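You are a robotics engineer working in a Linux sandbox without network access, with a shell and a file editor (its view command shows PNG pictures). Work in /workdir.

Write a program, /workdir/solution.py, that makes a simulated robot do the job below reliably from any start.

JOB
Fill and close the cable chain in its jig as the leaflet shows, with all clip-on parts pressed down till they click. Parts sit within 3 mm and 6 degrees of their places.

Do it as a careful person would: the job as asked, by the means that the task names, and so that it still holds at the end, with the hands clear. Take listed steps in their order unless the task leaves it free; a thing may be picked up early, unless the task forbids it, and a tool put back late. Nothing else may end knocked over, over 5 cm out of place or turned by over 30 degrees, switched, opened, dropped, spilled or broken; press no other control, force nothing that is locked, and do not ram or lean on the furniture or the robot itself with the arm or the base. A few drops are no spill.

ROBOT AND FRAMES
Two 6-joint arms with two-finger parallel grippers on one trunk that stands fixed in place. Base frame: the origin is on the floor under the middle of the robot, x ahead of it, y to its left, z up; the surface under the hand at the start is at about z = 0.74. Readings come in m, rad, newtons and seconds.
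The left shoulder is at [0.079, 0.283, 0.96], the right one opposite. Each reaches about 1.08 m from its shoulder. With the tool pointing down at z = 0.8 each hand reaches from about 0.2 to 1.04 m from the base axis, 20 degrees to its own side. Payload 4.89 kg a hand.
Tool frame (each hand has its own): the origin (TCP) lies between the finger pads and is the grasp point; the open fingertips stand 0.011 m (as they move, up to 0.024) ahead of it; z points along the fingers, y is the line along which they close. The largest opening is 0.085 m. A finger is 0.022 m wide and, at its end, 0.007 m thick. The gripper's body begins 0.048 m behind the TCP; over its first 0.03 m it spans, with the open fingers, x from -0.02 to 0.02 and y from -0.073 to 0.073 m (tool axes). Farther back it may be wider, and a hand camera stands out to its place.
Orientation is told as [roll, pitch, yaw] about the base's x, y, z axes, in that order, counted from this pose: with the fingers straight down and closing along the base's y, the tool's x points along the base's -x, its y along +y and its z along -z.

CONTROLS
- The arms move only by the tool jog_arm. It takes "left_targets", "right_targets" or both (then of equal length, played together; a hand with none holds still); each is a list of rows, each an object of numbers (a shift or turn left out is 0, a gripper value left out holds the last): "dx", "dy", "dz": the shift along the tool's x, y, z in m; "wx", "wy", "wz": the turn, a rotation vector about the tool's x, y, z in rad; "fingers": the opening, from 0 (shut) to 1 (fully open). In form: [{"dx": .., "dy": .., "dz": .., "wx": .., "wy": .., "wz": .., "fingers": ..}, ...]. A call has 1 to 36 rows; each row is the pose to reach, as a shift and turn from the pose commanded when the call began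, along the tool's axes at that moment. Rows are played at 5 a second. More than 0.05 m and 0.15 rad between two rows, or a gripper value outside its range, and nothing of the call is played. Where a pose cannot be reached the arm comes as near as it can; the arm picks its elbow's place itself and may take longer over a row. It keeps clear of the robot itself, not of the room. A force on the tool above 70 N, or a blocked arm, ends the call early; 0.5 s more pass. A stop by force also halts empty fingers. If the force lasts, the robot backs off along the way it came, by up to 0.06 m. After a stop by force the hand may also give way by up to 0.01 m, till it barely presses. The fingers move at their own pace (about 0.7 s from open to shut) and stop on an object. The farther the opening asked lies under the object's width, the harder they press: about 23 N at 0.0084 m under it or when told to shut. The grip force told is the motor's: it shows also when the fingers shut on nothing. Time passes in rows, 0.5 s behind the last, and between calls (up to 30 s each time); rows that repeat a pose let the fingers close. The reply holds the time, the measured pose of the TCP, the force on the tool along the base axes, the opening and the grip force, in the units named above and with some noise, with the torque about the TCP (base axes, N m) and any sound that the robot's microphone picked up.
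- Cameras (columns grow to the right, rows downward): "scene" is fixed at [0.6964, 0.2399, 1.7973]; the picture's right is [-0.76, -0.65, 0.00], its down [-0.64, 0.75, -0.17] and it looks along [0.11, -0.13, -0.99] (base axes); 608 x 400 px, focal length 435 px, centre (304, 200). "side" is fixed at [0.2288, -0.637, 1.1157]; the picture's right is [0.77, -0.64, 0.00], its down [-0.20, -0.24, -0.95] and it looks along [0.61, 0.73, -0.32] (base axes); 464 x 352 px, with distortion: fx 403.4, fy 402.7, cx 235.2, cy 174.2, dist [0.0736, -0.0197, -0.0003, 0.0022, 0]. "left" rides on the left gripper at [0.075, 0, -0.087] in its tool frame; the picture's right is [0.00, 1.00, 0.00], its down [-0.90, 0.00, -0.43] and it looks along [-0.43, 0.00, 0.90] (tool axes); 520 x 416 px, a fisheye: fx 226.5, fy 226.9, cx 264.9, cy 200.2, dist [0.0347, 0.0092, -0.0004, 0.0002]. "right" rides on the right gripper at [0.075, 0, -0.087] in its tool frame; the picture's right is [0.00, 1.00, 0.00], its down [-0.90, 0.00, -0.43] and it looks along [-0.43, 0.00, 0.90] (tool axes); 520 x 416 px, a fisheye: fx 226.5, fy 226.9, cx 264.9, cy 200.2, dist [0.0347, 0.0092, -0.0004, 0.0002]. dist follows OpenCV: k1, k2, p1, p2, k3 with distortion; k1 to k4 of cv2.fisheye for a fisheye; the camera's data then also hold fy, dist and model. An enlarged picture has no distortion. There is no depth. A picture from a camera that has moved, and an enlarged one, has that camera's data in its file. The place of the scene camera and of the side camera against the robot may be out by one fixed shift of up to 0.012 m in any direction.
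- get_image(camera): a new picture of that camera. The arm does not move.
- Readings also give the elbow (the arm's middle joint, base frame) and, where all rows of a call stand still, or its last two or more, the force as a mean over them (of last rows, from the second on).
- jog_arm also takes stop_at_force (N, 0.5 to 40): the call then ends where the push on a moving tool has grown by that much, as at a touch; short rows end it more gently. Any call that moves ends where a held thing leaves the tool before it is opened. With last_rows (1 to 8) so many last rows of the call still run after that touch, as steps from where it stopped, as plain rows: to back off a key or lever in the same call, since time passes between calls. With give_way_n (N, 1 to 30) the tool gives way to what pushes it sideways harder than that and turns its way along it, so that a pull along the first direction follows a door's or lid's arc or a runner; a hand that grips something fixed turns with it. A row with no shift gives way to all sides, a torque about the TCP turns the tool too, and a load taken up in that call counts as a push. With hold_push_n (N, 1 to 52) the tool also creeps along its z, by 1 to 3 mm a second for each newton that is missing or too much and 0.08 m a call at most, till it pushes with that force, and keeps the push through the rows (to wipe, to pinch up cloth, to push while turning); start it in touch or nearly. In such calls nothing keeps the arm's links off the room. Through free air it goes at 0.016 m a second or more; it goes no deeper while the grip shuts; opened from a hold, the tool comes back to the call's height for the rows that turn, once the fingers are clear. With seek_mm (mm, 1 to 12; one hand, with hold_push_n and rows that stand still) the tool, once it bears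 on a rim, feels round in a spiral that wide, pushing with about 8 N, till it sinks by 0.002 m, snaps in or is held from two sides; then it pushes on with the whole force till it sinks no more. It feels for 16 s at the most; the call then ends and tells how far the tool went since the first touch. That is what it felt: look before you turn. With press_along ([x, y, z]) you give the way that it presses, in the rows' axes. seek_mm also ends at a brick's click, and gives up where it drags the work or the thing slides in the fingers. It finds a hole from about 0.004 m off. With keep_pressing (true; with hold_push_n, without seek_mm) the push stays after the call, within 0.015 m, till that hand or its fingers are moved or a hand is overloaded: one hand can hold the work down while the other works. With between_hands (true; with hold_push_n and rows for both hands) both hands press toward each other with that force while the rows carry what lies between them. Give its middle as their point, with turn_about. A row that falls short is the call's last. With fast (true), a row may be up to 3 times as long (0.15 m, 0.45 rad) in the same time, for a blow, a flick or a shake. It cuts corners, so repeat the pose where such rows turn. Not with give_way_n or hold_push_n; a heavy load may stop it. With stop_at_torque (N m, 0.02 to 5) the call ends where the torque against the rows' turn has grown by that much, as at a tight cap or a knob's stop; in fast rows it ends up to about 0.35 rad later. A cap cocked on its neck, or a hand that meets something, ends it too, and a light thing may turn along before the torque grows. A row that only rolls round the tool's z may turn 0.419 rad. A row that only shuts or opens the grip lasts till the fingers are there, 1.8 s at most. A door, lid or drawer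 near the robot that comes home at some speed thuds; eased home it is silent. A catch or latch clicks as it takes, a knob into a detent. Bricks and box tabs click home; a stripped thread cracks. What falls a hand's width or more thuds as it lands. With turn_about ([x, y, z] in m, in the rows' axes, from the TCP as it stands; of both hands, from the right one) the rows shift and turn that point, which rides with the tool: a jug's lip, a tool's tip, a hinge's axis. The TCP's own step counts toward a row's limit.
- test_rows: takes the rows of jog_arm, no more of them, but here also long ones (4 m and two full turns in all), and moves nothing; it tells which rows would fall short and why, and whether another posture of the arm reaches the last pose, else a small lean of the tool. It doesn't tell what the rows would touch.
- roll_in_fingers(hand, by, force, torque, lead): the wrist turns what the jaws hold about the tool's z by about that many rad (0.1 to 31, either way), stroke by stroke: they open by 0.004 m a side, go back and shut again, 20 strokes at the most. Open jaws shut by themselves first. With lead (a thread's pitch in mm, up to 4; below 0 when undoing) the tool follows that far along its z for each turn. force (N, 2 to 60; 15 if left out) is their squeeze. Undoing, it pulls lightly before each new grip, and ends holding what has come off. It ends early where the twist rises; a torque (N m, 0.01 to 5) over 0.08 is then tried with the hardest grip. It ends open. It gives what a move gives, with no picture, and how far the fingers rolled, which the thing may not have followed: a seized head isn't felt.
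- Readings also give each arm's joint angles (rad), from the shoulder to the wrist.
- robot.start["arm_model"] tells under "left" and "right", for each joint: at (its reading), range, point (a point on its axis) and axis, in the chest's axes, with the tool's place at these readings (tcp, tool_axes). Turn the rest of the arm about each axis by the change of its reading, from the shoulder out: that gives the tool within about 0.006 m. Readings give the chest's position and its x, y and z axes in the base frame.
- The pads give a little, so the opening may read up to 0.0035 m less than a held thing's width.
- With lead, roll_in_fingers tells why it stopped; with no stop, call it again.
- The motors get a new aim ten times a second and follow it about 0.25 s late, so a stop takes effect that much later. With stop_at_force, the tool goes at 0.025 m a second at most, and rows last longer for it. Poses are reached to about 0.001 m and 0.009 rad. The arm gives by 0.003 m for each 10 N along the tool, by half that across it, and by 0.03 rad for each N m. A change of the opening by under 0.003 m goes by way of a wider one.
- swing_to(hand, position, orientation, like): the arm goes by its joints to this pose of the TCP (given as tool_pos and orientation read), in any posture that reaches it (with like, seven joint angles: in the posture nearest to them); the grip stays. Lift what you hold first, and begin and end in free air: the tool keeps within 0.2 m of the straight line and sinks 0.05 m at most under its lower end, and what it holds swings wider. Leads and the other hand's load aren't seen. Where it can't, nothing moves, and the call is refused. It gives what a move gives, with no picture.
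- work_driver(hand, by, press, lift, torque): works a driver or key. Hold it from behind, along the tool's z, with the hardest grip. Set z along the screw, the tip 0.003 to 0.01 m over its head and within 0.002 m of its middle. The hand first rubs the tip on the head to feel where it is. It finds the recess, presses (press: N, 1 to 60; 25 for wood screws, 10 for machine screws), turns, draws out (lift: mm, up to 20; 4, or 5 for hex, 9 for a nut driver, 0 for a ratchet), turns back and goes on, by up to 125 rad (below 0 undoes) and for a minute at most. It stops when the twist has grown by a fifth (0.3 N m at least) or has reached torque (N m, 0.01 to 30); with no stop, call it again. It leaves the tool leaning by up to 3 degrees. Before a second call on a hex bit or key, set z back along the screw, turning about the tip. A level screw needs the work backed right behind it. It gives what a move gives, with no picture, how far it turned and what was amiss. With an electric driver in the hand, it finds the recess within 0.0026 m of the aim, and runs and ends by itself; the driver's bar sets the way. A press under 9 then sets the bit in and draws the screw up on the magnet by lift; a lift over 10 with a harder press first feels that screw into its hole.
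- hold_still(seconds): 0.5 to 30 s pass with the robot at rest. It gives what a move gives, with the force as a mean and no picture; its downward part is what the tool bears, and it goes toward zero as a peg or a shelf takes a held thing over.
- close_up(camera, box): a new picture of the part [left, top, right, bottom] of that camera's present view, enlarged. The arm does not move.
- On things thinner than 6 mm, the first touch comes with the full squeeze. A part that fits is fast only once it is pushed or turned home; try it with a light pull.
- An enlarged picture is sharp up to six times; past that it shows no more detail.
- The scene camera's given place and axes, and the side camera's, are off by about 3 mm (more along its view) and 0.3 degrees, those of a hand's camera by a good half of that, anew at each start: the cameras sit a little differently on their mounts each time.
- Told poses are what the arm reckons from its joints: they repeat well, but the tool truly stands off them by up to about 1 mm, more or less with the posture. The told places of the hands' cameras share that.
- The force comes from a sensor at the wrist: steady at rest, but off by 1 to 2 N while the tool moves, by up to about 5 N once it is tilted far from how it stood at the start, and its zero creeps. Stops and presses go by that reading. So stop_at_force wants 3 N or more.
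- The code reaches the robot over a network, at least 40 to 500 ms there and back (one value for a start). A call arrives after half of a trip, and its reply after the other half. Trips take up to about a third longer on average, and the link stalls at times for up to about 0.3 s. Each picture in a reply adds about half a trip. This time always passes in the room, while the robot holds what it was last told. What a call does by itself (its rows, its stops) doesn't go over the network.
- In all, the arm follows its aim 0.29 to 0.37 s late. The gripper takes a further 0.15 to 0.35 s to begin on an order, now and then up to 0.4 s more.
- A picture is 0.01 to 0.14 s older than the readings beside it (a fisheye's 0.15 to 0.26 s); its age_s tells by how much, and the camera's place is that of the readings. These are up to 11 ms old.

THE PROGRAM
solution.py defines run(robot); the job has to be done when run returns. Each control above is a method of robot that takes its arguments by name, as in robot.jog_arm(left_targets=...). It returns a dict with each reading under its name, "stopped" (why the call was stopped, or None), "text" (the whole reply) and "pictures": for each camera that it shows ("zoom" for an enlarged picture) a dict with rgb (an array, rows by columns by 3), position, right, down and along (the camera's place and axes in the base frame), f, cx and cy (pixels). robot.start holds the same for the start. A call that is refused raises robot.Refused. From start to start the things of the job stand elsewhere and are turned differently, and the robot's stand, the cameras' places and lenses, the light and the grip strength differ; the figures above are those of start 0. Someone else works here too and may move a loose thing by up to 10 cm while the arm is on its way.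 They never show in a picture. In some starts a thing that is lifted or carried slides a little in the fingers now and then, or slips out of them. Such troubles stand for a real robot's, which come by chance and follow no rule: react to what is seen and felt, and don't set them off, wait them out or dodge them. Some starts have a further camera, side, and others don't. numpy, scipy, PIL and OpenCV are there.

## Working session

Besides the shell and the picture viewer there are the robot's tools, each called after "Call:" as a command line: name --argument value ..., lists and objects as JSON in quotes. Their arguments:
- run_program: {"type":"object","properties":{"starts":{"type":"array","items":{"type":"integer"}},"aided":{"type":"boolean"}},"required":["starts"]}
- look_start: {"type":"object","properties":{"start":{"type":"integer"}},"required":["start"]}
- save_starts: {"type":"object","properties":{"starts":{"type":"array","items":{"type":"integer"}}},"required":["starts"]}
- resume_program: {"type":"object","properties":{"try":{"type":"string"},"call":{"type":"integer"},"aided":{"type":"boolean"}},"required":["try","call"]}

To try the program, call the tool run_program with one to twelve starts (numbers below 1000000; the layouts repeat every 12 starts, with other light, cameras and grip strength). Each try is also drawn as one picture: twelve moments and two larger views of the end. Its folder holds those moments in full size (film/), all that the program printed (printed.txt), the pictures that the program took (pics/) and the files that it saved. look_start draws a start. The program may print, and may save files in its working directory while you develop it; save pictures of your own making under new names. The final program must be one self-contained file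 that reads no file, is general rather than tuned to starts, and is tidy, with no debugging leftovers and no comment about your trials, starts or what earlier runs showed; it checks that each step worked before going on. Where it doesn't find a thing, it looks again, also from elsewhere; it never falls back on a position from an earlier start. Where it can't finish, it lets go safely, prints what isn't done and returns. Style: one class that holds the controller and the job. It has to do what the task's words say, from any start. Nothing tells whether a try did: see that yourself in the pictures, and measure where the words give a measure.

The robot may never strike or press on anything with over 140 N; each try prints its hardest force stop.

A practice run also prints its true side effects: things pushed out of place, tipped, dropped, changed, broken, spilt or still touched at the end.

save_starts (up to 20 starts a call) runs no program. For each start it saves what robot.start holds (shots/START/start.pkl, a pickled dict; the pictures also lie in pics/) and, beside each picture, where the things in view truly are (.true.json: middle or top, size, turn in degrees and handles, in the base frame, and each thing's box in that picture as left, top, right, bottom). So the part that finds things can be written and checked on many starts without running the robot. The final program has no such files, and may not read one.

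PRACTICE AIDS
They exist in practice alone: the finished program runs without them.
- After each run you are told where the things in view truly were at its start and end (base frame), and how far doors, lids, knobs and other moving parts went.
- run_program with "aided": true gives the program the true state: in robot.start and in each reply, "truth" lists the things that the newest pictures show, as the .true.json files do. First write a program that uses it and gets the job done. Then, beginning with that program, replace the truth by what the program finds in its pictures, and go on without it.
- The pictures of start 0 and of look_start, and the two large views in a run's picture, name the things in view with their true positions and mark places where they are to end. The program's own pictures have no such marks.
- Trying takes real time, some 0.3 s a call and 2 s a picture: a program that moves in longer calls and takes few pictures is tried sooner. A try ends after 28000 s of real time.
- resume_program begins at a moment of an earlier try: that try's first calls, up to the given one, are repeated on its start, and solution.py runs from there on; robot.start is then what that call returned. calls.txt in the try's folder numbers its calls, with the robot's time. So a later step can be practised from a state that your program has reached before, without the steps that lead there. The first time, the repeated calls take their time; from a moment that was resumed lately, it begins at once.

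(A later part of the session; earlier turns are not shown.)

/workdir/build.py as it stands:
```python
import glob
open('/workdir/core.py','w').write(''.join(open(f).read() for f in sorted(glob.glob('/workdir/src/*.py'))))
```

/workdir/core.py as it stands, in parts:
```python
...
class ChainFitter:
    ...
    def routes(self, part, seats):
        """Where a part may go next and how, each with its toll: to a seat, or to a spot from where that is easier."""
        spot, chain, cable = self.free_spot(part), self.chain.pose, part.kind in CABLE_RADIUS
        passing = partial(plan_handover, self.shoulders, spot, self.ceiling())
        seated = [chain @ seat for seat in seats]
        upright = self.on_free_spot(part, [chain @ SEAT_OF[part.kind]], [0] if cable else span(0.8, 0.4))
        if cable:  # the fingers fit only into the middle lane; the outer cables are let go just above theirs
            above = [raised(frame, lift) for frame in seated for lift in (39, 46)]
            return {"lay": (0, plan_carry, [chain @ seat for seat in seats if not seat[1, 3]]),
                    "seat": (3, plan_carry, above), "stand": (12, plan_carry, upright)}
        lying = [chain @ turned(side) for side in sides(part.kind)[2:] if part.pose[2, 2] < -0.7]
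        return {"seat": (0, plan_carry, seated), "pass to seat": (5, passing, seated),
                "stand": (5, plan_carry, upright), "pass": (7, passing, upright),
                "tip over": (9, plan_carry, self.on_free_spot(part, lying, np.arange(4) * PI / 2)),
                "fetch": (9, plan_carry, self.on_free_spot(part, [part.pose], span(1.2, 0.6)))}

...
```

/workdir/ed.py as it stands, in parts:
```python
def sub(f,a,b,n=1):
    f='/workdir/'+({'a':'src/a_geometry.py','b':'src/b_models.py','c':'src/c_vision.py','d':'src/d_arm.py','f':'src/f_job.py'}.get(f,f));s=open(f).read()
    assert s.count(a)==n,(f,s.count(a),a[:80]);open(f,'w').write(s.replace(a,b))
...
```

```bash
cd /workdir && sed -n 280,345p src/f_job.py; cat harness.py; cat summ.py; cat ed.py; cat tumble.py
```

```text
        if best.quality < 0.6:
            for number, guess in enumerate(self.guesses(part)):
                part.pose = guess
                best = max(best, self.inspect(part, self.views), key=lambda found: found.quality)
                if best.quality > 0.66 - 0.04 * number:
                    break
        part.checked = best.quality > 0.5
        part.pose = best.pose if part.checked else None
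        if not part.checked:
            raise RuntimeError(f"the {part.kind} is nowhere to be seen")

    # ---- handling

    def close_on(self, part, way):
        self.set_fingers(way.hand, 0)
        if not max(1.2, way.width - way.give) < self.opening(way.hand) < way.width + 2:
            self.set_fingers(way.hand, way.opening)
            raise RuntimeError(f"the fingers did not close on the {part.kind} as they should")
        grip = way.grip @ pose((inv(part.pose @ way.grip) @ self.tool(way.hand))[:3, 3] * (1, 0, 1))
        self.held[way.hand], part.trail = Record(part=part, grip=grip, planned=grip, quality=0.45), []

    def take(self, part, way):
        hand = way.hand
        self.travel(hand, way.tool)
        self.set_fingers(hand, way.opening)
        if not self.creep(hand, 6, (raised(way.tool, 24), 5)):
            raise RuntimeError(f"something is in the way above the {part.kind}")
        view = self.look(hand, apply(way.tool, 20 * Z), min(part.shape.radius + 25, 90))
        seen = refit(part, [view], self.others(part), 3, (1, 1, 0.3, 0.003, 0.003, 0.01), frame=way.pose)
        if seen.quality < 0.35:
            raise RuntimeError(f"the {part.kind} is no longer where it was")
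        part.pose, tool = seen.pose, seen.pose @ way.grip
        deeper = 2.0 if way.depth < 5 else 0.5
        self.creep(hand, 4, (raised(tool, 22), 1), (raised(tool, 5), 4), (raised(tool, -deeper), 1.2))
        if self.tool(hand)[2, 3] > tool[2, 3] + 2.5:
            raise RuntimeError(f"the fingers met something on their way down to the {part.kind}")
        self.close_on(part, way)
        if not self.creep(hand, 15, (raised(self.tool(hand), 16), 4)):
            raise RuntimeError(f"the {part.kind} does not come free")

    def release(self, hand, opening):
        self.held[hand] = None
        self.set_fingers(hand, opening)

    def withdraw(self, hand):
        self.creep(hand, 25, (raised(self.tool(hand), 24), 5))

    def check_hold(self, hand):
        """See how the part really lies in the fingers, where it may have slid or swung. Returns the view."""
        hold, tool, known = self.held[hand], self.tool(hand), self.others()
        part, axes = hold.part, tool[:3, :3]
        view = self.look(hand, apply(tool, 45 * Z), 100)
        seen = refit(part, [view], known, 3, IN_HAND, axes, tool @ inv(hold.planned))
        if seen.quality < 0.65:
            frame = explore(seen, prepare([view], part.kind, part.shape, middle(seen), known),
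                            grid(span(14, 0.7), [0], span(14, 0.7)) @ axes.T, np.outer(span(0.5, 0.05), axes[:, 1]))
            slid = refit(part, [view], known, 3, IN_HAND, axes, frame)
            if slid.quality > max(0.55, seen.quality + 0.1):
                seen, hold.planned = slid, inv(slid.pose) @ tool
        if seen.quality > min(hold.quality, 0.6):
            part.pose, hold.grip, hold.quality = seen.pose, inv(seen.pose) @ tool, seen.quality
        return view

    def hand_over(self, part, plan):
        giver, taker = plan.take.hand, plan.put.hand
        self.travel(giver, plan.meeting @ plan.take.grip)
import os; os.environ['OMP_NUM_THREADS']='1'
import sys; sys.path.insert(0,'/workdir')
from dbg import *
import core, traceback, resource
cv2.setNumThreads(1)
NAMES={'strain relief comb':'comb','orange cable length':'orange cable','green cable length':'green cable','grey cable length':'grey cable','black end bracket':'black bracket','blue end bracket':'blue bracket'}
def f1(a):return '['+' '.join(f'{x:.1f}' for x in a)+']'
def sh(T):return f1(T[:3,3])+f1(Rotation.from_matrix(T[:3,:3]).as_euler('xyz',degrees=True))
LIMIT=[6];DROP={}
class Abort(Exception):pass
class Skip(Exception):pass
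class Counter:
    def __init__(s,r):s.r=r;s.n=0;s.start=r.start;s.Refused=r.Refused
    def __getattr__(s,k):
        def f(**kw):
            s.n+=1;return getattr(s.r,k)(**kw)
        return f
class Dev(ChainFitter):
    def __init__(s,robot,state=None):
        robot=Counter(robot);now=robot.start
        if state:
            st=pickle.load(open(state,'rb'));robot.start=pickle.load(open(os.path.dirname(state)+'/start.pkl','rb'));robot.n=st['n']
        super().__init__(robot);s.readings=now;s.nv=0;s.t0=time.time();s.depth=0;s.phase=''
        os.makedirs('v',exist_ok=True);os.makedirs('s',exist_ok=True);pickle.dump(dict(robot.start),open('s/start.pkl','wb'))
        if state:
            s.mounts=st['mounts'];s.readings=st['readings']
            for t,d in zip(s.things,st['things']):vars(t).update(d)
        m0,r0=core.match,core.refit
        def match(item,views,known,centre,reach,tumbled,*a,**k):
            s.depth+=1;t=time.process_time();r=m0(item,views,known,centre,reach,tumbled,*a,**k);s.depth-=1
            s.note('match',item,views,known,r,dict(centre=centre,reach=reach,tumbled=tumbled,frame=item.pose),f'{time.process_time()-t:.0f}s');return r
        def refit(item,views,known,reach,slack,axes=np.eye(3),frame=None):
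            r=r0(item,views,known,reach,slack,axes,frame)
            if not s.depth:
                p=item.pose if frame is None else frame
                s.note('refit',item,views,known,r,dict(reach=reach,slack=slack,axes=axes,frame=p),'moved '+f1((middle(r)-apply(p,r.shape.middle))@axes)+f1(np.degrees(turn_of(r.pose@inv(p)))@axes))
            return r
        c0=core.match_cable
        def match_cable(item,views,known):
            s.depth+=1;t=time.process_time();r=c0(item,views,known);s.depth-=1
            s.note('match',item,views,known,r,dict(frame=item.pose),f'{time.process_time()-t:.0f}s');return r
        core.match,core.refit,core.match_cable=match,refit,match_cable
    def truth(s,kind,c):
        T=[t for t in s.readings.get('truth') or [] if NAMES.get(t['name'],t['name'])==kind]
        if not T:return ''
        t=min(T,key=lambda t:length(1000*np.array(t['centre'])-c));e=c-1000*np.array(t['centre'])
        return f"ERR {f1(e)} yaw {t['yaw']} tilt {t['tilt']}" if length(e)<40 else 'ERR?'
    def note(s,what,item,views,known,r,args,extra):
        s.nn=getattr(s,'nn',0)+1
        pickle.dump(dict(what=what,kind=item.kind,views=[v.id for v in views],known=[(k.kind,k.pose) for k in known],pose=r.pose,args=args,quality=r.quality,truth=[t for t in s.readings.get("truth") or [] if NAMES.get(t["name"],t["name"])==item.kind]),open(f'v/f{s.nn}.pkl','wb'))
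        print(f"      {what}#{s.nn} {item.kind} q{r.quality:.2f} m{r.merit:.0f} {sh(r.pose)} {extra}",s.truth(item.kind,middle(r)))
    def view_of(s,camera,picture):
        v=super().view_of(camera,picture);v.id=s.robot.n
        pickle.dump(dict(jpg=cv2.imencode('.jpg',picture['rgb'],[1,95,cv2.IMWRITE_JPEG_SAMPLING_FACTOR,cv2.IMWRITE_JPEG_SAMPLING_FACTOR_444])[1],camera=camera,f=picture['f'],cx=picture['cx'],cy=picture['cy'],pose=v.pose,hands=[(s.opening(h),s.tool(h)) for h in HANDS]),open(f'v/{v.id}.pkl','wb'))
        return v
    def jog(s,hand,rows,**o):
        hold=s.held[hand]
        if DROP and hold and s.phase=='insert' and len(rows)>4 and not hasattr(hold.part,'dropped'):
            rng=np.random.default_rng(s.robot.n+int(s.tool(hand)[0,3]*100));hold.part.dropped=True
            if rng.uniform()<DROP.get(hold.part.kind.split()[-1],0):
                k=int(rng.integers(1,len(rows)));rows=[dict(x) for x in (rows+rows[-1:]*9)[:min(36,k+9)]];k=min(k,26)
                rows[k]['fingers']=min(1,(s.opening(hand)+14)/85);rows[k+3]['fingers']=0;print('   DROPPED at row',k)
        try:return super().jog(hand,rows,**o)
        finally:
            r=s.readings;ex=[x for x in r['text'].split('\n') if not x.startswith(('left_','right_','chest','t:')) and 'joints allow' not in x]
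            ex=[('FORCE' if 'changed by as much' in x else x[:150]) for x in ex]
            if rows[0].get('fingers')==0 and len(rows[0])==1:print(f"      shut w{s.opening(hand):.1f} F{f1(r[hand+'_ft_force'])}")
            if ex:print(f"      c{s.robot.n} {hand} {sh(s.tool(hand)@FINGERS_DOWN)} F{f1(r[hand+'_ft_force'])} w{s.opening(hand):.1f}",o or '',*ex)
    def run(s):
        if s.chain.pose is None:return super().run()
        s.find_chain=lambda:None;sv=s.survey
        def once(*a):s.survey=sv
        s.survey=once
        for st in STEPS:st[:]=[(k,T) for k,T in st if not any(t.kind==k and not t.loose and length(s.misfit(t,T)[0])<9 for t in s.things)]
        return super().run()
    def save(s):
        pickle.dump(dict(n=s.robot.n,mounts=s.mounts,readings={k:v for k,v in s.readings.items() if k!='pictures'},things=[{k:v for k,v in vars(t).items() if k!='shape'} for t in s.things]),open(f's/{s.robot.n}.pkl','wb'))
    def misfit(s,part,seat):
        r=super().misfit(part,seat)
        if length(r[0])<15 and getattr(s,'lm',None)!=f1(r[0]):s.lm=f1(r[0]);print('    MISFIT',part.kind,f1(r[0]),f'{np.degrees(r[1]):.1f}')
        return r
def wrap(name,ind):
    def f(s,*a,**k):
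        def d(x):
            if hasattr(x,'kind'):return x.kind
            if hasattr(x,'route'):return f'{x.route} {x.cost:.1f}'
            if hasattr(x,'opening'):return f"{x.hand} cost {x.cost:.1f}+{x.hold:.1f} w{x.width}/{x.opening} tilt {np.degrees(np.arccos(min(1,-x.tool[2,2]))):.0f} tip{f1(apply(x.grip,tip_lead(x.width)*Z))}"
            return x if isinstance(x,(str,int)) else ''
        if name in('fit_one','advance'):s.save()
        if name=='fit_one':s.tries=0
        s.phase=name
        if name=='advance':
            s.tries=getattr(s,'tries',0)+1
            if os.path.exists('/workdir/STOP') or os.path.exists('STOP'):raise Abort()
            if s.tries>LIMIT[0]:
                print('SKIP',a[0].kind);s.skips=getattr(s,'skips',0)+1;a[0].loose=False
                if s.skips>2 or a[0].kind.endswith('bracket'):raise Abort()
                raise Skip()
        print(' '*ind+name,*map(d,a),f"c{s.robot.n} t{s.readings['t']:.0f} real{time.time()-s.t0:.0f} cpu{time.process_time():.0f} MB{resource.getrusage(0).ru_maxrss>>10}" if ind<=1 else f'c{s.robot.n}')
        try:r=getattr(ChainFitter,name)(s,*a,**k)
        except Skip:
            if name!='fit_one':raise
            return 0
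        if name=='find_chain':print('  chain',sh(s.chain.pose),*[sh(inv(CAMERA)@s.mounts[h]) for h in HANDS])
        if name=='insert':print('      ended at',sh(inv(a[2])@inv(s.chain.pose)@a[0].pose),'clicked',s.clicked)
        return r
    if hasattr(ChainFitter,name):setattr(Dev,name,f)
for n,i in dict(fit_one=0,find_chain=0,survey=1,advance=2,pick_up=3,take=3,insert=3,set_down=3,hand_over=3,press_home=3,push_along=3,clear_away=3).items():wrap(n,i)
def start(robot,state=None):
    sys.stdout=open('log.txt','w',buffering=1)
    return Dev(robot,state)
def run(robot,state=None):
    try:start(robot,state).run()
    except Abort:print('ABORT')
    except Exception:print(traceback.format_exc());raise
# usage: summ.py RUN [starts]: one line per start, then the troubled steps
import sys,glob,re
for d in sorted(glob.glob('/workdir/runs/%03d_start*'%int(sys.argv[1])),key=lambda d:int(d.split('start')[1])):
    k=d.split('start')[1]
    if sys.argv[2:] and k not in sys.argv[2:]:continue
    t=open(d+'/log.txt').read();B=re.split(r'(?m)^(?=fit_one)',t);last=re.findall(r'c\d+ t\d+ real.*',t)[-1]
    print('==',k,'layout',int(k)%12,len(B)-1,'parts',last,'|',t.strip().split('\n')[-1][:100])
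    for i,b in enumerate(B[1:]):
        b=re.sub(r'pick_up .*?(lay|pass to seat|seat|stand|pass|tip over|fetch) ',lambda m:m[1].replace(' ','_').upper()+' ',b);b=b.replace('   take','    take');acts=re.findall(r'(?m)^ {1,3}(\w+) |^(Trying again: .*|SKIP|Stopped.*|Traceback)',b);seq=[(a or re.sub(r'the (\w+ cable|\w+ bracket|separator|comb|crossbar|marker)|as they should|the fingers|\.','',c.replace('Trying again: ','!'))[:40].strip()) for a,c in acts]
        h=b.split('\n')[0].split();nf=len(re.findall('FORCE',b));odd=re.findall(r'heard: (?!snap)\w+|stopped in row.{0,70}',b);odd=[x[14:] for x in odd if 'left the tool' not in x and 'thud' not in x];
        norm=['advance','LAY' if 'green' in h else 'SEAT','insert']+['advance']*('cable' in h)
        cost=max([0]+[float(a)+float(c) for a,c in re.findall(r'cost ([\d.]+)\+([\d.]+)',b)])
        if seq!=norm or nf>1+('comb' in h) or odd or cost>4:print('  ',i,' '.join(h[1:-4]),f'F{nf} cost{cost:.0f}',' '.join(seq).replace('advance','|'),*odd)
def sub(f,a,b,n=1):
    f='/workdir/'+({'a':'src/a_geometry.py','b':'src/b_models.py','c':'src/c_vision.py','d':'src/d_arm.py','f':'src/f_job.py'}.get(f,f));s=open(f).read()
    assert s.count(a)==n,(f,s.count(a),a[:80]);open(f,'w').write(s.replace(a,b))
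def cut(f,a,z,b):
    """replace from the start of a up to (not including) z"""
    f='/workdir/'+({'a':'src/a_geometry.py','b':'src/b_models.py','c':'src/c_vision.py','d':'src/d_arm.py','f':'src/f_job.py'}.get(f,f));s=open(f).read()
    assert s.count(a)==1,(f,s.count(a),a);i=s.index(a);j=s.index(z,i+1) if z else len(s);open(f,'w').write(s[:i]+b+s[j:])
from look import *
rng=np.random.default_rng(int(sys.argv[1]))
for a in sys.argv[3:]:
  S=sorted(int(os.path.basename(p)[:-4]) for p in glob.glob(rd(a)+'/s/[0-9]*.pkl'))
  for kind in('separator','black bracket','comb','crossbar','marker'):
    if sys.argv[2] not in('all',kind[:4]):continue
    for n in S:
        c=ls(a,n);first=[t for t in c.things if t.loose][0]
        if first.kind==kind:break
    else:continue
    part=first;p0=middle(part);seats=[T for st in STEPS for k,T in st if k==kind]
    for k,side in enumerate(sides(kind)):
      if k==0 or (kind in('separator','comb') and k!=(2 if kind=='separator' else 3)):continue
      for rep in range(4 if kind in('separator','comb') else 1):
        while 1:
            q=p0+rng.uniform()*((c.chain.pose@seats[0])[:3,3]-p0)+rng.normal(0,35,3);q[2]=TABLE+rng.choice([0,8])
            if sys.argv[2]=='sepa':q=apply(c.chain.pose,(rng.uniform(-140,140),rng.uniform(-30,30),0))
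            part.pose=pose(q,rng.uniform(0,6.28)*Z)@resting(part.shape,turned(side))
            if abs(support(part,c.others(part)))<.3 and (q[2]==TABLE or any(depth_outside(o.shape,apply(inv(o.pose),[q-Z]))<0 for o in c.others(part))):break
        t=time.time();part.routes=[]
        try:p=c.choose(part,seats);w=p.route
        except RuntimeError:p=w=None
        print(a,kind[:5],k,f1(apply(inv(c.chain.pose),middle(part))),w,dp(p),f'{time.time()-t:.0f}s',flush=True)
```

```bash
cd /workdir && cat src/b_models.py; sed -n 215,407p src/c_vision.py
```

```text
# ---------------------------------------------------------------- the things of the job
# As a part sits in the chain, its x runs along the chain, its y across it and its z up from its underside.

TABLE = 740.0
PLATE = 8.0
CABLE_RADIUS = {"orange cable": 7.0, "green cable": 5.0, "grey cable": 6.0}
CABLE_HALF = 186.0


def rod(axis, ends, radius, at=(0, 0), sides=24):
    angles = np.arange(sides) * 2 * PI / sides
    return prism(axis, ends, np.array(at) + radius * np.c_[np.cos(angles), np.sin(angles)])


def chain_solids():
    bar = prism(1, (-37, 37), both_halves([(7, 0), (7, 3), (6, 4)]))
    ribs = mirrored(1, [prism(0, (-6, 6), [(4.5, 4), (5.3, 4), (6.6, 8), (5.9, 8)])])
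    arc = np.linspace(-PI / 2, PI / 2, 9)
    tongue = prism(1, (37, 41), [(125, 0), (125, 36), *zip(133 + 18 * np.cos(arc), 18 + 18 * np.sin(arc))])
    crests = [np.vstack([box((a, b), (37, 45.5), (36, 39)), box((a + 1.4, b - 1.4), (38, 44.5), (42,))])
              for a, b in ((10.4, 39.6), (60.4, 89.6), (110.4, 125))]
    side = [box((-125, 125), (37, 45.5), (0, 36)), *mirrored(0, [tongue, *crests])]
    side += [rib + (x, 13, 0) for x in (-100, 0, 100) for rib in ribs]
    return [bar + x * X for x in span(100, 50)] + mirrored(1, side)


def plate_solids():
    stops = [box((107.5, 117.5), (21, 35), (0, 3)), box((85, 110), (46, 54), (0, 8))]
    return [box((-204.5, 204.5), (-59.5, 59.5), (-PLATE, 0)), *mirrored(0, mirrored(1, stops))]


def tray_solids():
    socket = [box((-7, 7), (-9, 9), (-2.4, 3.6)), *mirrored(1, [box((-7, 7), (4.8, 7.3), (3.6, 6.6))])]
    cheeks = mirrored(0, mirrored(1, [box((3.3, 5.8), (21.5, 33.5), (0, 13))]))
    holders = [apply(spot, solid) for kind, spot in TRAY_SPOTS for solid in (cheeks if kind == "comb" else socket)]
    return [box((-141, 141), (-62, 62), (0, PLATE)), box((16, 24), (20, 44), (PLATE, 19)), *holders]


def cable_rack_solids():
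    post = [box((85, 97), (-46, 46), (6, 16))]
    for y, radius in zip((-32, 0, 32), CABLE_RADIUS.values()):
        post += [cheek + y * Y for cheek in mirrored(1, [box((85, 97), (radius + 0.8, radius + 3.8), (16, 24))])]
    return [box((-104, 104), (-48, 48), (0, 6)), *mirrored(0, post)]


def bracket_solids():
    rib = [box((2.9, 5.4), (37, 41.5), (4, 26)), prism(1, (37, 41.5), [(2.9, 26), (5.4, 26), (6.6, 30), (4.8, 30)])]
    side = [box((-28, 0), (41.5, 45.5), (1.5, 36.5)), box((0, 28), (41.5, 45.5), (0, 36.5)),
            rod(2, (4, 4.15), 4.2, (21.5, 28)), *(solid + 7 * X for solid in mirrored(0, rib))]
    return [box((0, 28), (-41.5, 41.5), (0, 4)), *mirrored(1, side)]


def separator_solids():
    return [prism(1, (-1.6, 1.6), both_halves([(10, 7.6), (10, 32), (8.5, 35)])),
            prism(0, (-11, 11), both_halves([(4, 3.6), (4, 5.6), (2.7, 7.6)])),
            *mirrored(0, [prism(1, (-4, 4), [(7.3, 3.6), (7.3, 2.6), (9, 0), (11, 0), (11, 3.6)])])]


def comb_solids():
    teeth = [prism(0, (-2.5, 2.5), both_halves([(4.85, 2.5), (4.85, 32), (2.8, 36)])) + 13 * Y,
             prism(0, (-2.5, 2.5), [(34.2, 2.5), (34.2, 32), (36.2, 36), (41, 36), (41, 2.5)])]
    return [box((-2.5, 2.5), (-41, 41), (0, 2.5)), *mirrored(1, teeth)]


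def crossbar_solids():
    end = [prism(0, (-8, 8), [(33.7, 7), (36.7, 7), (36.7, 2.5), (35.2, 0), (33.7, 0)]),
           box((-5, 5), (38.3, 41.5), (12, 12.15))]
    return [np.vstack([box((-9.9, 9.9), (-45.5, 45.5), (7, 11)), box((-9.1, 9.1), (-44.7, 44.7), (12,))]),
            *mirrored(1, end)]


TRAY_SPOTS = [("separator", pose((x, y, 10.4), PI / 2 * Z)) for x in (-28.5, -68.5, -108.5) for y in (-32, 32)]
TRAY_SPOTS += [("comb", pose((90, y, PLATE), PI / 2 * Z)) for y in (-45, -1)]

SHAPES = {
    "chain": make_shape(chain_solids(), 2.0),
    "plate": make_shape(plate_solids(), 3.0),
    "leaflet": make_shape([prism(0, (-245, 245), [(230, -PLATE), (430, -PLATE), (430, 260)])], 8.0),
    "tray": make_shape(tray_solids(), 2.0),
    "bar rack": make_shape([box((-127, 127), (-57.5, 57.5), (0, PLATE)),
                            *mirrored(1, [box((-123, 123), (18.5, 26.5), (PLATE, 19))])], 2.0),
    "cable rack": make_shape(cable_rack_solids(), 2.0),
    "separator": make_shape(separator_solids()),
    "black bracket": make_shape(bracket_solids()),
    "blue bracket": make_shape(bracket_solids()),
    "comb": make_shape(comb_solids()),
    "crossbar": make_shape(crossbar_solids()),
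    "marker": make_shape([box((-11, 11), (-7.7, 7.7), (10, 19)), *mirrored(1, [box((-11, 11), (4.6, 7.7), (0, 10))])]),
    **{kind: make_shape([rod(0, (-CABLE_HALF, CABLE_HALF), radius)], 4.0) for kind, radius in CABLE_RADIUS.items()},
}

FIXTURES = ("chain", "plate", "leaflet", "tray", "bar rack", "cable rack")
ONE_WAY = ("tray", "black bracket", "blue bracket")  # all else looks the same after half a turn
USUAL_HEIGHT = {"chain": PLATE, **dict.fromkeys(CABLE_RADIUS, 16.0)}
SEARCH_ORDER = ("chain", *CABLE_RADIUS, "cable rack", "blue bracket", "marker", "tray", "black bracket", "crossbar",
                "bar rack", "comb", "separator")

# The leaflet's steps in their order: each part with its seat in the chain's frame (x toward the moving end,
# y away from the robot, z up from the jig's plate).
STEPS = [
    [("separator", pose((x, y, 0.4))) for x in (-100, 0, 100) for y in (13, -13)],
    [("black bracket", pose((-153.5, 0, 0), PI * Z)), ("blue bracket", pose((153.5, 0, 0)))],
    [("comb", pose((x, 0, 4))) for x in (-160.5, 160.5)],
    [(kind, pose((0, y, 6.5 + CABLE_RADIUS[kind]))) for kind, y in zip(CABLE_RADIUS, (26, 0, -26))],
    [("crossbar", pose((x, 0, 29))) for x in span(100, 50)],
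    [("marker", pose((-25, -41.25, 32)))],
]
SEAT_OF = dict(sum(STEPS, []))

# Where the pads can bear on a part: the axis along which they close, the middle between them and their distance.
BRACKET_FACES = [(1, -43.5, 4.0), (1, 43.5, 4.0), (2, 2, 4.0)]
GRIP_FACES = {
    "separator": [(1, 0, 3.2), (0, 0, 20.0), (0, 0, 22.0)],
    "black bracket": BRACKET_FACES,
    "blue bracket": BRACKET_FACES,
    "comb": [(0, 0, 5.0), (1, 0, 35.7), (1, -13, 9.7), (1, 13, 9.7)],
    "crossbar": [(0, 0, 19.8), (2, 9.5, 5.0)],
    "marker": [(1, 0, 15.4), (0, 0, 22.0)],
    **{kind: [(1, 0, 2 * radius)] for kind, radius in CABLE_RADIUS.items()},
}

# Where a fingertip presses each clip-on part home.
PRESS_POINTS = {"separator": (0, 0, 35), "black bracket": (12, 0, 4), "blue bracket": (12, 0, 4), "comb": (0, 13, 36),
                "crossbar": (0, 0, 12), "marker": (0, 0, 19)}

# ---------------------------------------------------------------- the hand

HANDS = ("left", "right")
OTHER = {"left": "right", "right": "left"}
SIDE = {"left": 1, "right": -1}
FULL_OPENING = 85.0
FINGERS_DOWN = turned(PI * Y)
CAMERA = pose((75, 0, -87), -0.444 * Y) @ turned(PI / 2 * Z)


def tip_lead(opening):
    """How far the fingertips stand ahead of the TCP: they swing on an arc."""
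    return np.sqrt(57.5 ** 2 - (opening / 2 - 5.7) ** 2) - 33.3


def pad_solids(opening):
    tip, arc = tip_lead(opening), np.linspace(0, PI / 2, 4)
    outline = both_halves([(11, tip - 37.5), *zip(7 + 4 * np.cos(arc), tip - 4 + 4 * np.sin(arc))])
    return mirrored(1, [prism(1, (opening / 2, opening / 2 + 6.6), outline)])


@lru_cache(None)
def hand_shape(opening, with_camera=True):
    """The room that the gripper takes up."""
    tip, y = tip_lead(opening), opening / 2
    knuckle = box((-14, 14), (y + 1, y + 30), (tip - 45,))
    finger = [box((-11, 11), (y, y + 8), (tip - 37.5, tip)),
              np.vstack([box((-7.5, 7.5), (y + 6, y + 10.8), (tip - 5.5,)), box((-14, 14), (y + 1,), (tip - 38,)), knuckle]),
              np.vstack([knuckle, box((-20, 20), (6, 64 + y / 4), (-60 - (42.5 - y) / 4, -82))])]
    body = [box((-20, 20), (-42, 42), (-102, -48)), box((-38, 38), (-38, 38), (-200, -97)),
            box((-57, -30), (-20, 20), (-120, -82))]
    camera = [prism(1, (-15, 15), [(62, -93), (90, -81), (102, -105), (38, -128)])]
    return make_shape(mirrored(1, finger) + body + camera * with_camera, 2.5)


    alike = [item for item in known if (mask := cover(view, [item])).any() and suits[mask].mean() > 0.5]
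    maps.append(np.where(hidden, 0.3, small(np.where(cover(view, alike), 0.5 * suits, suits))))
    return np.array(maps, np.float32)


def direction_bins(edges):
    return np.round(np.arctan2(edges.across[:, 1], edges.across[:, 0]) * 8 / PI).astype(int) % 8


def grain(shape):
    """The step in which a shape is searched for."""
    return np.clip(shape.radius / 40, 0.8, 2.5)


def prepare(views, kind, shape, near, known):
    """Each view with its evidence maps, at about one pixel for each step of the search."""
    shrinks = [min(1.0, 1 / (grain(shape) * pixels_per_mm(view, near))) for view in views]
    return [(view, shrink, evidence(view, kind, known, shrink)) for view, shrink in zip(views, shrinks)]


def evenly(weights, count):
    """Indices spread evenly by weight."""
    return np.searchsorted(np.cumsum(weights), (np.arange(count) + 0.5) / count * weights.sum())


def inner_points(shape, count=16):
    points = np.random.default_rng(0).uniform(shape.low, shape.high, (600, 3))
    return points[depth_outside(shape, points) < -0.8][:count]


def search(shape, prepared, spots, stances):
    """Try each stance (a pose about the origin) at each spot. Returns (score, pose) for each stance's best spot."""
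    near, inner = spots.mean(0), inner_points(shape)
    layers = []
    for view, shrink, maps in prepared:
        margin = int(2.5 * shape.radius * pixels_per_mm(view, near) * shrink) + 2
        cells = np.clip((project(view, spots) + 0.5) * shrink, 0, np.array(maps.shape[:0:-1]) - 1).astype(int)
        first, size = cells.min(0), np.ptp(cells, axis=0) + 1
        padded = np.pad(maps, ((0, 0), (margin, margin), (margin, margin)), constant_values=0.2)
        layers.append((view, shrink, padded, margin, first, size, (cells - first) @ (1, size[0])))
    results = []
    for stance in stances:
        item, score = thing(shape, pose(near) @ stance), 0
        for view, shrink, padded, margin, first, (columns, rows), cells in layers:
            edges = seen_edges(view, item)
            chosen = evenly(edges.weight, 64)
            pixels = np.vstack([edges.pixels[chosen], project(view, apply(item.pose, inner))])
            offsets = np.clip(np.round((pixels - project(view, near)) * shrink), -margin, margin).astype(int)
            total = np.zeros((rows, columns), np.float32)
            for k, (u, v) in zip([*direction_bins(edges)[chosen], *[8] * len(inner)], offsets + first + margin):
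                total += padded[k, v:v + rows, u:u + columns]
            score = score + total.ravel()[cells] / (len(pixels) * len(layers))
        best = score.argmax()
        results.append((score[best], pose(spots[best]) @ stance))
    return sorted(results, key=lambda result: -result[0])


def sides(kind):
    """The turns that lay a thing on each of its sides, the usual one first."""
    turns = [0 * X, PI * X, (1.65 if kind == "separator" else PI / 2) * X, PI / 2 * Y, -PI / 2 * X, -PI / 2 * Y]
    return turns[:1 if kind not in PRESS_POINTS else 6 if kind in ONE_WAY else 4]


def levelled(kind, item):
    """A thing's pose, turned about its middle onto the nearest of its sides."""
    ups = np.array([item.pose[:3, :3] @ (turned(side)[2, :3] * (way, way, 1)) for side in sides(kind) for way in (1, -1)])
    if kind in CABLE_RADIUS:
        ups = unit(Z - item.pose[2, 0] * item.pose[:3, :1].T)
    return turned_about(middle(item), turn_between(ups[ups[:, 2].argmax()], Z)) @ item.pose


def resting(shape, frame):
    """The frame's turn, with the shape's middle over the origin and its lowest point level with it."""
    frame = turned(turn_of(frame)) @ pose(-shape.middle)
    return raised(frame, -lowest(thing(shape, frame)))


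def stances(kind, tumbled, coarseness=1):
    """For each side that the thing may lie on, its poses about the origin at every heading."""
    shape = SHAPES[kind]
    for number, side in enumerate(sides(kind)[:None if tumbled else 1]):
        circle = PI if number < 2 and kind not in ONE_WAY else 2 * PI
        yield [turned(yaw * Z) @ resting(shape, turned(side))
               for yaw in np.arange(0, circle, 3 * coarseness * grain(shape) / shape.radius)]


def distinct(shape, results, count):
    """The best results whose poses clearly differ."""
    corners, chosen = box(*zip(shape.low, shape.high)), []
    for score, frame in results:
        if len(chosen) < count and all(length(apply(frame, corners) - apply(other, corners)).mean() > 10
                                       for _, other in chosen):
            chosen.append((score, frame))
    return chosen


def refit(item, views, known, reach, slack, axes=np.eye(3), frame=None):
    """Fit a thing from its pose, or from another one, and judge the result."""
    start = thing(item.shape, item.pose if frame is None else frame)
    return judge(item.kind, thing(item.shape, fit(start, views, known, reach, slack, axes)), views, known)


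def best_of(rivals):
    return max(rivals, key=lambda rival: rival.merit)


def explore(item, prepared, shifts, turns):
    """The pose that the evidence suggests most among those shifts of a thing, each with those turns."""
    pivot = middle(item)
    return search(item.shape, prepared, pivot + shifts, [turned(turn) @ pose(-pivot) @ item.pose for turn in turns])[0][1]


def support(item, known):
    """By how much a thing floats; below zero it sinks into the table or other things."""
    return min(lowest(item) - TABLE, gap(item, known, 10))


def settled(item, known):
    """A thing's pose, with a small error of height taken out so that it rests on what lies below."""
    heights = span(2.5, 0.25)
    free = [support(thing(item.shape, raised(item.pose, height)), known) > -0.1 for height in heights]
    return raised(item.pose, heights[np.argmax(free)]) if free[-1] and not free[0] else item.pose


FLAT = (8, 8, 0.02, 0.0001, 0.0001, 0.1)
LEVEL = (4, 4, 4, 0.0001, 0.0001, 0.1)
FREE = (4, 4, 4, 0.08, 0.08, 0.1)


def match(item, views, known, centre, reach, tumbled):
    """The pose within reach of the centre that agrees best with the views. Two views also tell height and lean."""
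    shape, step = item.shape, grain(item.shape)
    in_depth = len(views) > 1 and item.kind not in FIXTURES
    spots = grid(centre[0] + span(reach, step), centre[1] + span(reach, step),
                 TABLE + np.arange(0, 56, 2.0) if in_depth else [TABLE + USUAL_HEIGHT.get(item.kind, 0)])
    twins = [middle(other) for other in known if other.kind == item.kind]
    prepared = prepare(views, item.kind, shape, centre, known)

    def rival(frame, slack=FREE):
        found = refit(item, views, known, 3 * step, slack if in_depth else FLAT, frame=frame)
        doubt = max(0.0, abs(support(found, known)) - 1.5) if in_depth else 0
        doubt += 10 * any(length(middle(found) - twin) < 5 for twin in twins)
        found.merit, found.quality = found.merit - 0.4 * shape.radius * doubt, found.quality - 0.05 * doubt
        return found

    rough = [result for side in stances(item.kind, tumbled)
             for result in distinct(shape, search(shape, prepared, spots, side), 3)]
    rough.sort(key=lambda result: -result[0])
    frames = [frame for score, frame in rough[:10] if score > 0.7 * rough[0][0]]
    rivals = [rival(frame) for frame in frames + [item.pose] * (item.pose is not None)]
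    if in_depth and best_of(rivals).quality < 0.8:
        leans = min(0.14, 8 / shape.radius) * grid(span(4, 1), span(4, 1), [0])
        shifts = grid(span(6 * step, step), span(6 * step, step), span(9, 1.5))
        rivals += [rival(explore(thing(shape, frame), prepared, shifts, leans)) for frame in frames]
    best = best_of(rivals)
    if in_depth:
        level = rival(levelled(item.kind, best), LEVEL)
        best = level if level.merit > 0.93 * best.merit else best
        best.pose = settled(best, known)
    return best


def match_cable(item, views, known):
    """Find a cable near its noted pose from two views of each end: first the line it lies on, then where it ends."""
    piece = make_shape([rod(0, (-35, 35), CABLE_RADIUS[item.kind])], 2.0)
    piece, marks = some_edges(piece, abs(piece.tangents[:, 0]) > 0.9), []
    caps = some_edges(item.shape, abs(item.shape.tangents[:, 0]) < 0.1)
    for x, pair in ((-145, views[:2]), (145, views[2:])):
        near = thing(piece, item.pose @ pose(x * X))
        shifts = np.array([across * np.cross(Z, item.pose[:3, 0]) + (TABLE + height - middle(near)[2]) * Z
                           for across, height in product(span(30, 0.8), np.arange(4, 66))])
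        prepared = prepare(pair, item.kind, piece, middle(near), known)
        marks.append(explore(near, prepared, shifts, np.outer(span(0.16, 0.02), Z))[:3, 3])
    between = pose(np.mean(marks, axis=0), turn_between(X, unit(marks[1] - marks[0])))
    lines = [refit(item, views, known, 4, FREE, frame=frame).pose for frame in (between, item.pose)]
    found = best_of(refit(item, views, known, 4, FREE, frame=frame @ pose(x * X)) for frame in lines for x in span(40, 5))
    found.quality *= np.median([judge(item.kind, thing(caps, found.pose), [view], known).quality for view in views]) > 0.5
    return found


def likely_spots(item, view, known, spots, tumbled):
    """The places among the spots where a wide view most suggests the thing, best first."""
    spots = spots[in_frame(view, project(view, spots))] + USUAL_HEIGHT.get(item.kind, 0) * Z
    if len(spots) == 0:
        return []
    prepared = prepare([view], item.kind, item.shape, spots.mean(0), known)
    poses = sum(stances(item.kind, tumbled, 2.5 / grain(item.shape)), [])
    tiles = (spots[:, :2] // (40 + 2 * max(item.shape.radius, 45))) @ (1000, 1)
    results = [search(item.shape, prepared, spots[tiles == tile], poses)[0] for tile in np.unique(tiles)]
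    results.sort(key=lambda result: -result[0])
    return [apply(frame, item.shape.middle) for _, frame in distinct(item.shape, results, 4)]
```

```bash
cd /workdir && python - <<'E'
from ed import *
sub('f','"fetch": (9, plan_carry','"fetch": (15, plan_carry')
E
python build.py; python tumble.py 1 mark 13:2 13:5; cat look.py
```

```text
13:2 marke 1 [-71.3 -75.0 1.4] pass to seat HO 9.6 l c0.8+1.1 w15 t30 tip[-10.9 0.0 7.4] | r c0.7+0.3 w15 t30 tip[11.9 0.0 12.1] 12s
13:2 marke 2 [-133.4 -105.2 -0.4] seat -> 5.9 r c2.2+1.3 w22 t45 tip[0.0 3.8 13.3] | r c1.6+1.3 w22 t45 tip[0.0 3.8 13.3] 5s
13:2 marke 3 [-199.7 -12.5 10.8] seat -> 5.7 l c3.1+0.7 w15 t45 tip[-1.8 0.0 16.4] | l c1.3+0.7 w15 t45 tip[-1.8 0.0 16.4] 9s
13:5 marke 1 [-155.2 -114.1 1.3] pass to seat HO 9.6 l c0.6+0.4 w15 t30 tip[10.6 0.0 4.8] | r c0.9+0.5 w15 t30 tip[-3.0 0.0 13.9] 8s
13:5 marke 2 [-185.3 -55.9 7.5] pass to seat HO 8.5 l c0.2+1.2 w22 t15 tip[0.0 3.9 -1.9] | r c0.5+0.5 w22 t15 tip[0.0 -1.2 13.9] 8s
13:5 marke 3 [-307.3 -5.8 10.8] pass to seat HO 7.6 l c0.3+0.3 w15 t15 tip[0.1 0.0 -2.8] | r c0.6+0.6 w15 t15 tip[-1.9 0.0 14.7] 7s
# usage: look.py rundir fitnumbers...  (prefix v for a plain view)
from harness import *
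import glob
def lv(d,i):
    p=pickle.load(open(f'{d}/v/{i}.pkl','rb'));p['rgb']=cv2.imdecode(p['jpg'],1)
    return make_view(p.get("camera"),p,p['pose'],[thing(hand_shape(round(o),False),T) for o,T in p['hands']])
def lf(d,n):
    f=Record(**pickle.load(open(f'{d}/v/f{n}.pkl','rb')))
    f.views=[lv(d,i) for i in f.views];f.known=[Record(kind=k,shape=SHAPES[k],pose=p) for k,p in f.known];f.item=Record(kind=f.kind,shape=SHAPES[f.kind],pose=f.pose);return f
def rd(a):return a if '/' in a else 'runs/%03d_start%s'%(int(a.split(':')[0]),a.split(':')[1])
if __name__=='__main__':
    ims=[]
    for n in sys.argv[1:]:
        if ':' in n or '/' in n:d=rd(n)
        elif n[0]=='v':ims.append(overlay(lv(d,n[1:]),[],[],1))
        else:
            f=lf(d,n.strip('ka'))
            for v in f.views:
                im=overlay(v,[f.item]+(f.known if 'k' in n else []),f.known,2,crop=None if n[-1] in 'ka' else 400)
                im=cv2.resize(im,(400,400*im.shape[0]//im.shape[1]),interpolation=cv2.INTER_AREA);cv2.putText(im,d.split('start')[-1]+' #'+n,(3,14),0,.5,(0,0,255),1);ims.append(im)
    mont(ims,'pics/a.png',4,1)
def ls(a,n):
    d=rd(a);st=pickle.load(open(f'{d}/s/{n}.pkl','rb'));c=ChainFitter(Record(start=pickle.load(open(d+'/s/start.pkl','rb'))))
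    c.mounts=st['mounts'];c.readings=st['readings']
    for t,x in zip(c.things,st['things']):vars(t).update(x)
    return c
def near(c,kind,p):return min([t for t in c.things if t.kind==kind and t.pose is not None],key=lambda t:length(middle(t)[:2]-p))
def dw(x):return f"{x.hand[0]} c{x.cost:.1f}+{x.hold:.1f} w{x.width:.0f} t{np.degrees(np.arccos(min(1,-x.tool[2,2]))):.0f} tip{f1(apply(x.grip,tip_lead(x.width)*Z))}"
def dp(p):return 'NONE' if not p else f"{'HO' if p.meeting is not None else '->'} {p.cost:.1f} {dw(p.take)} | {dw(p.put)}"
```

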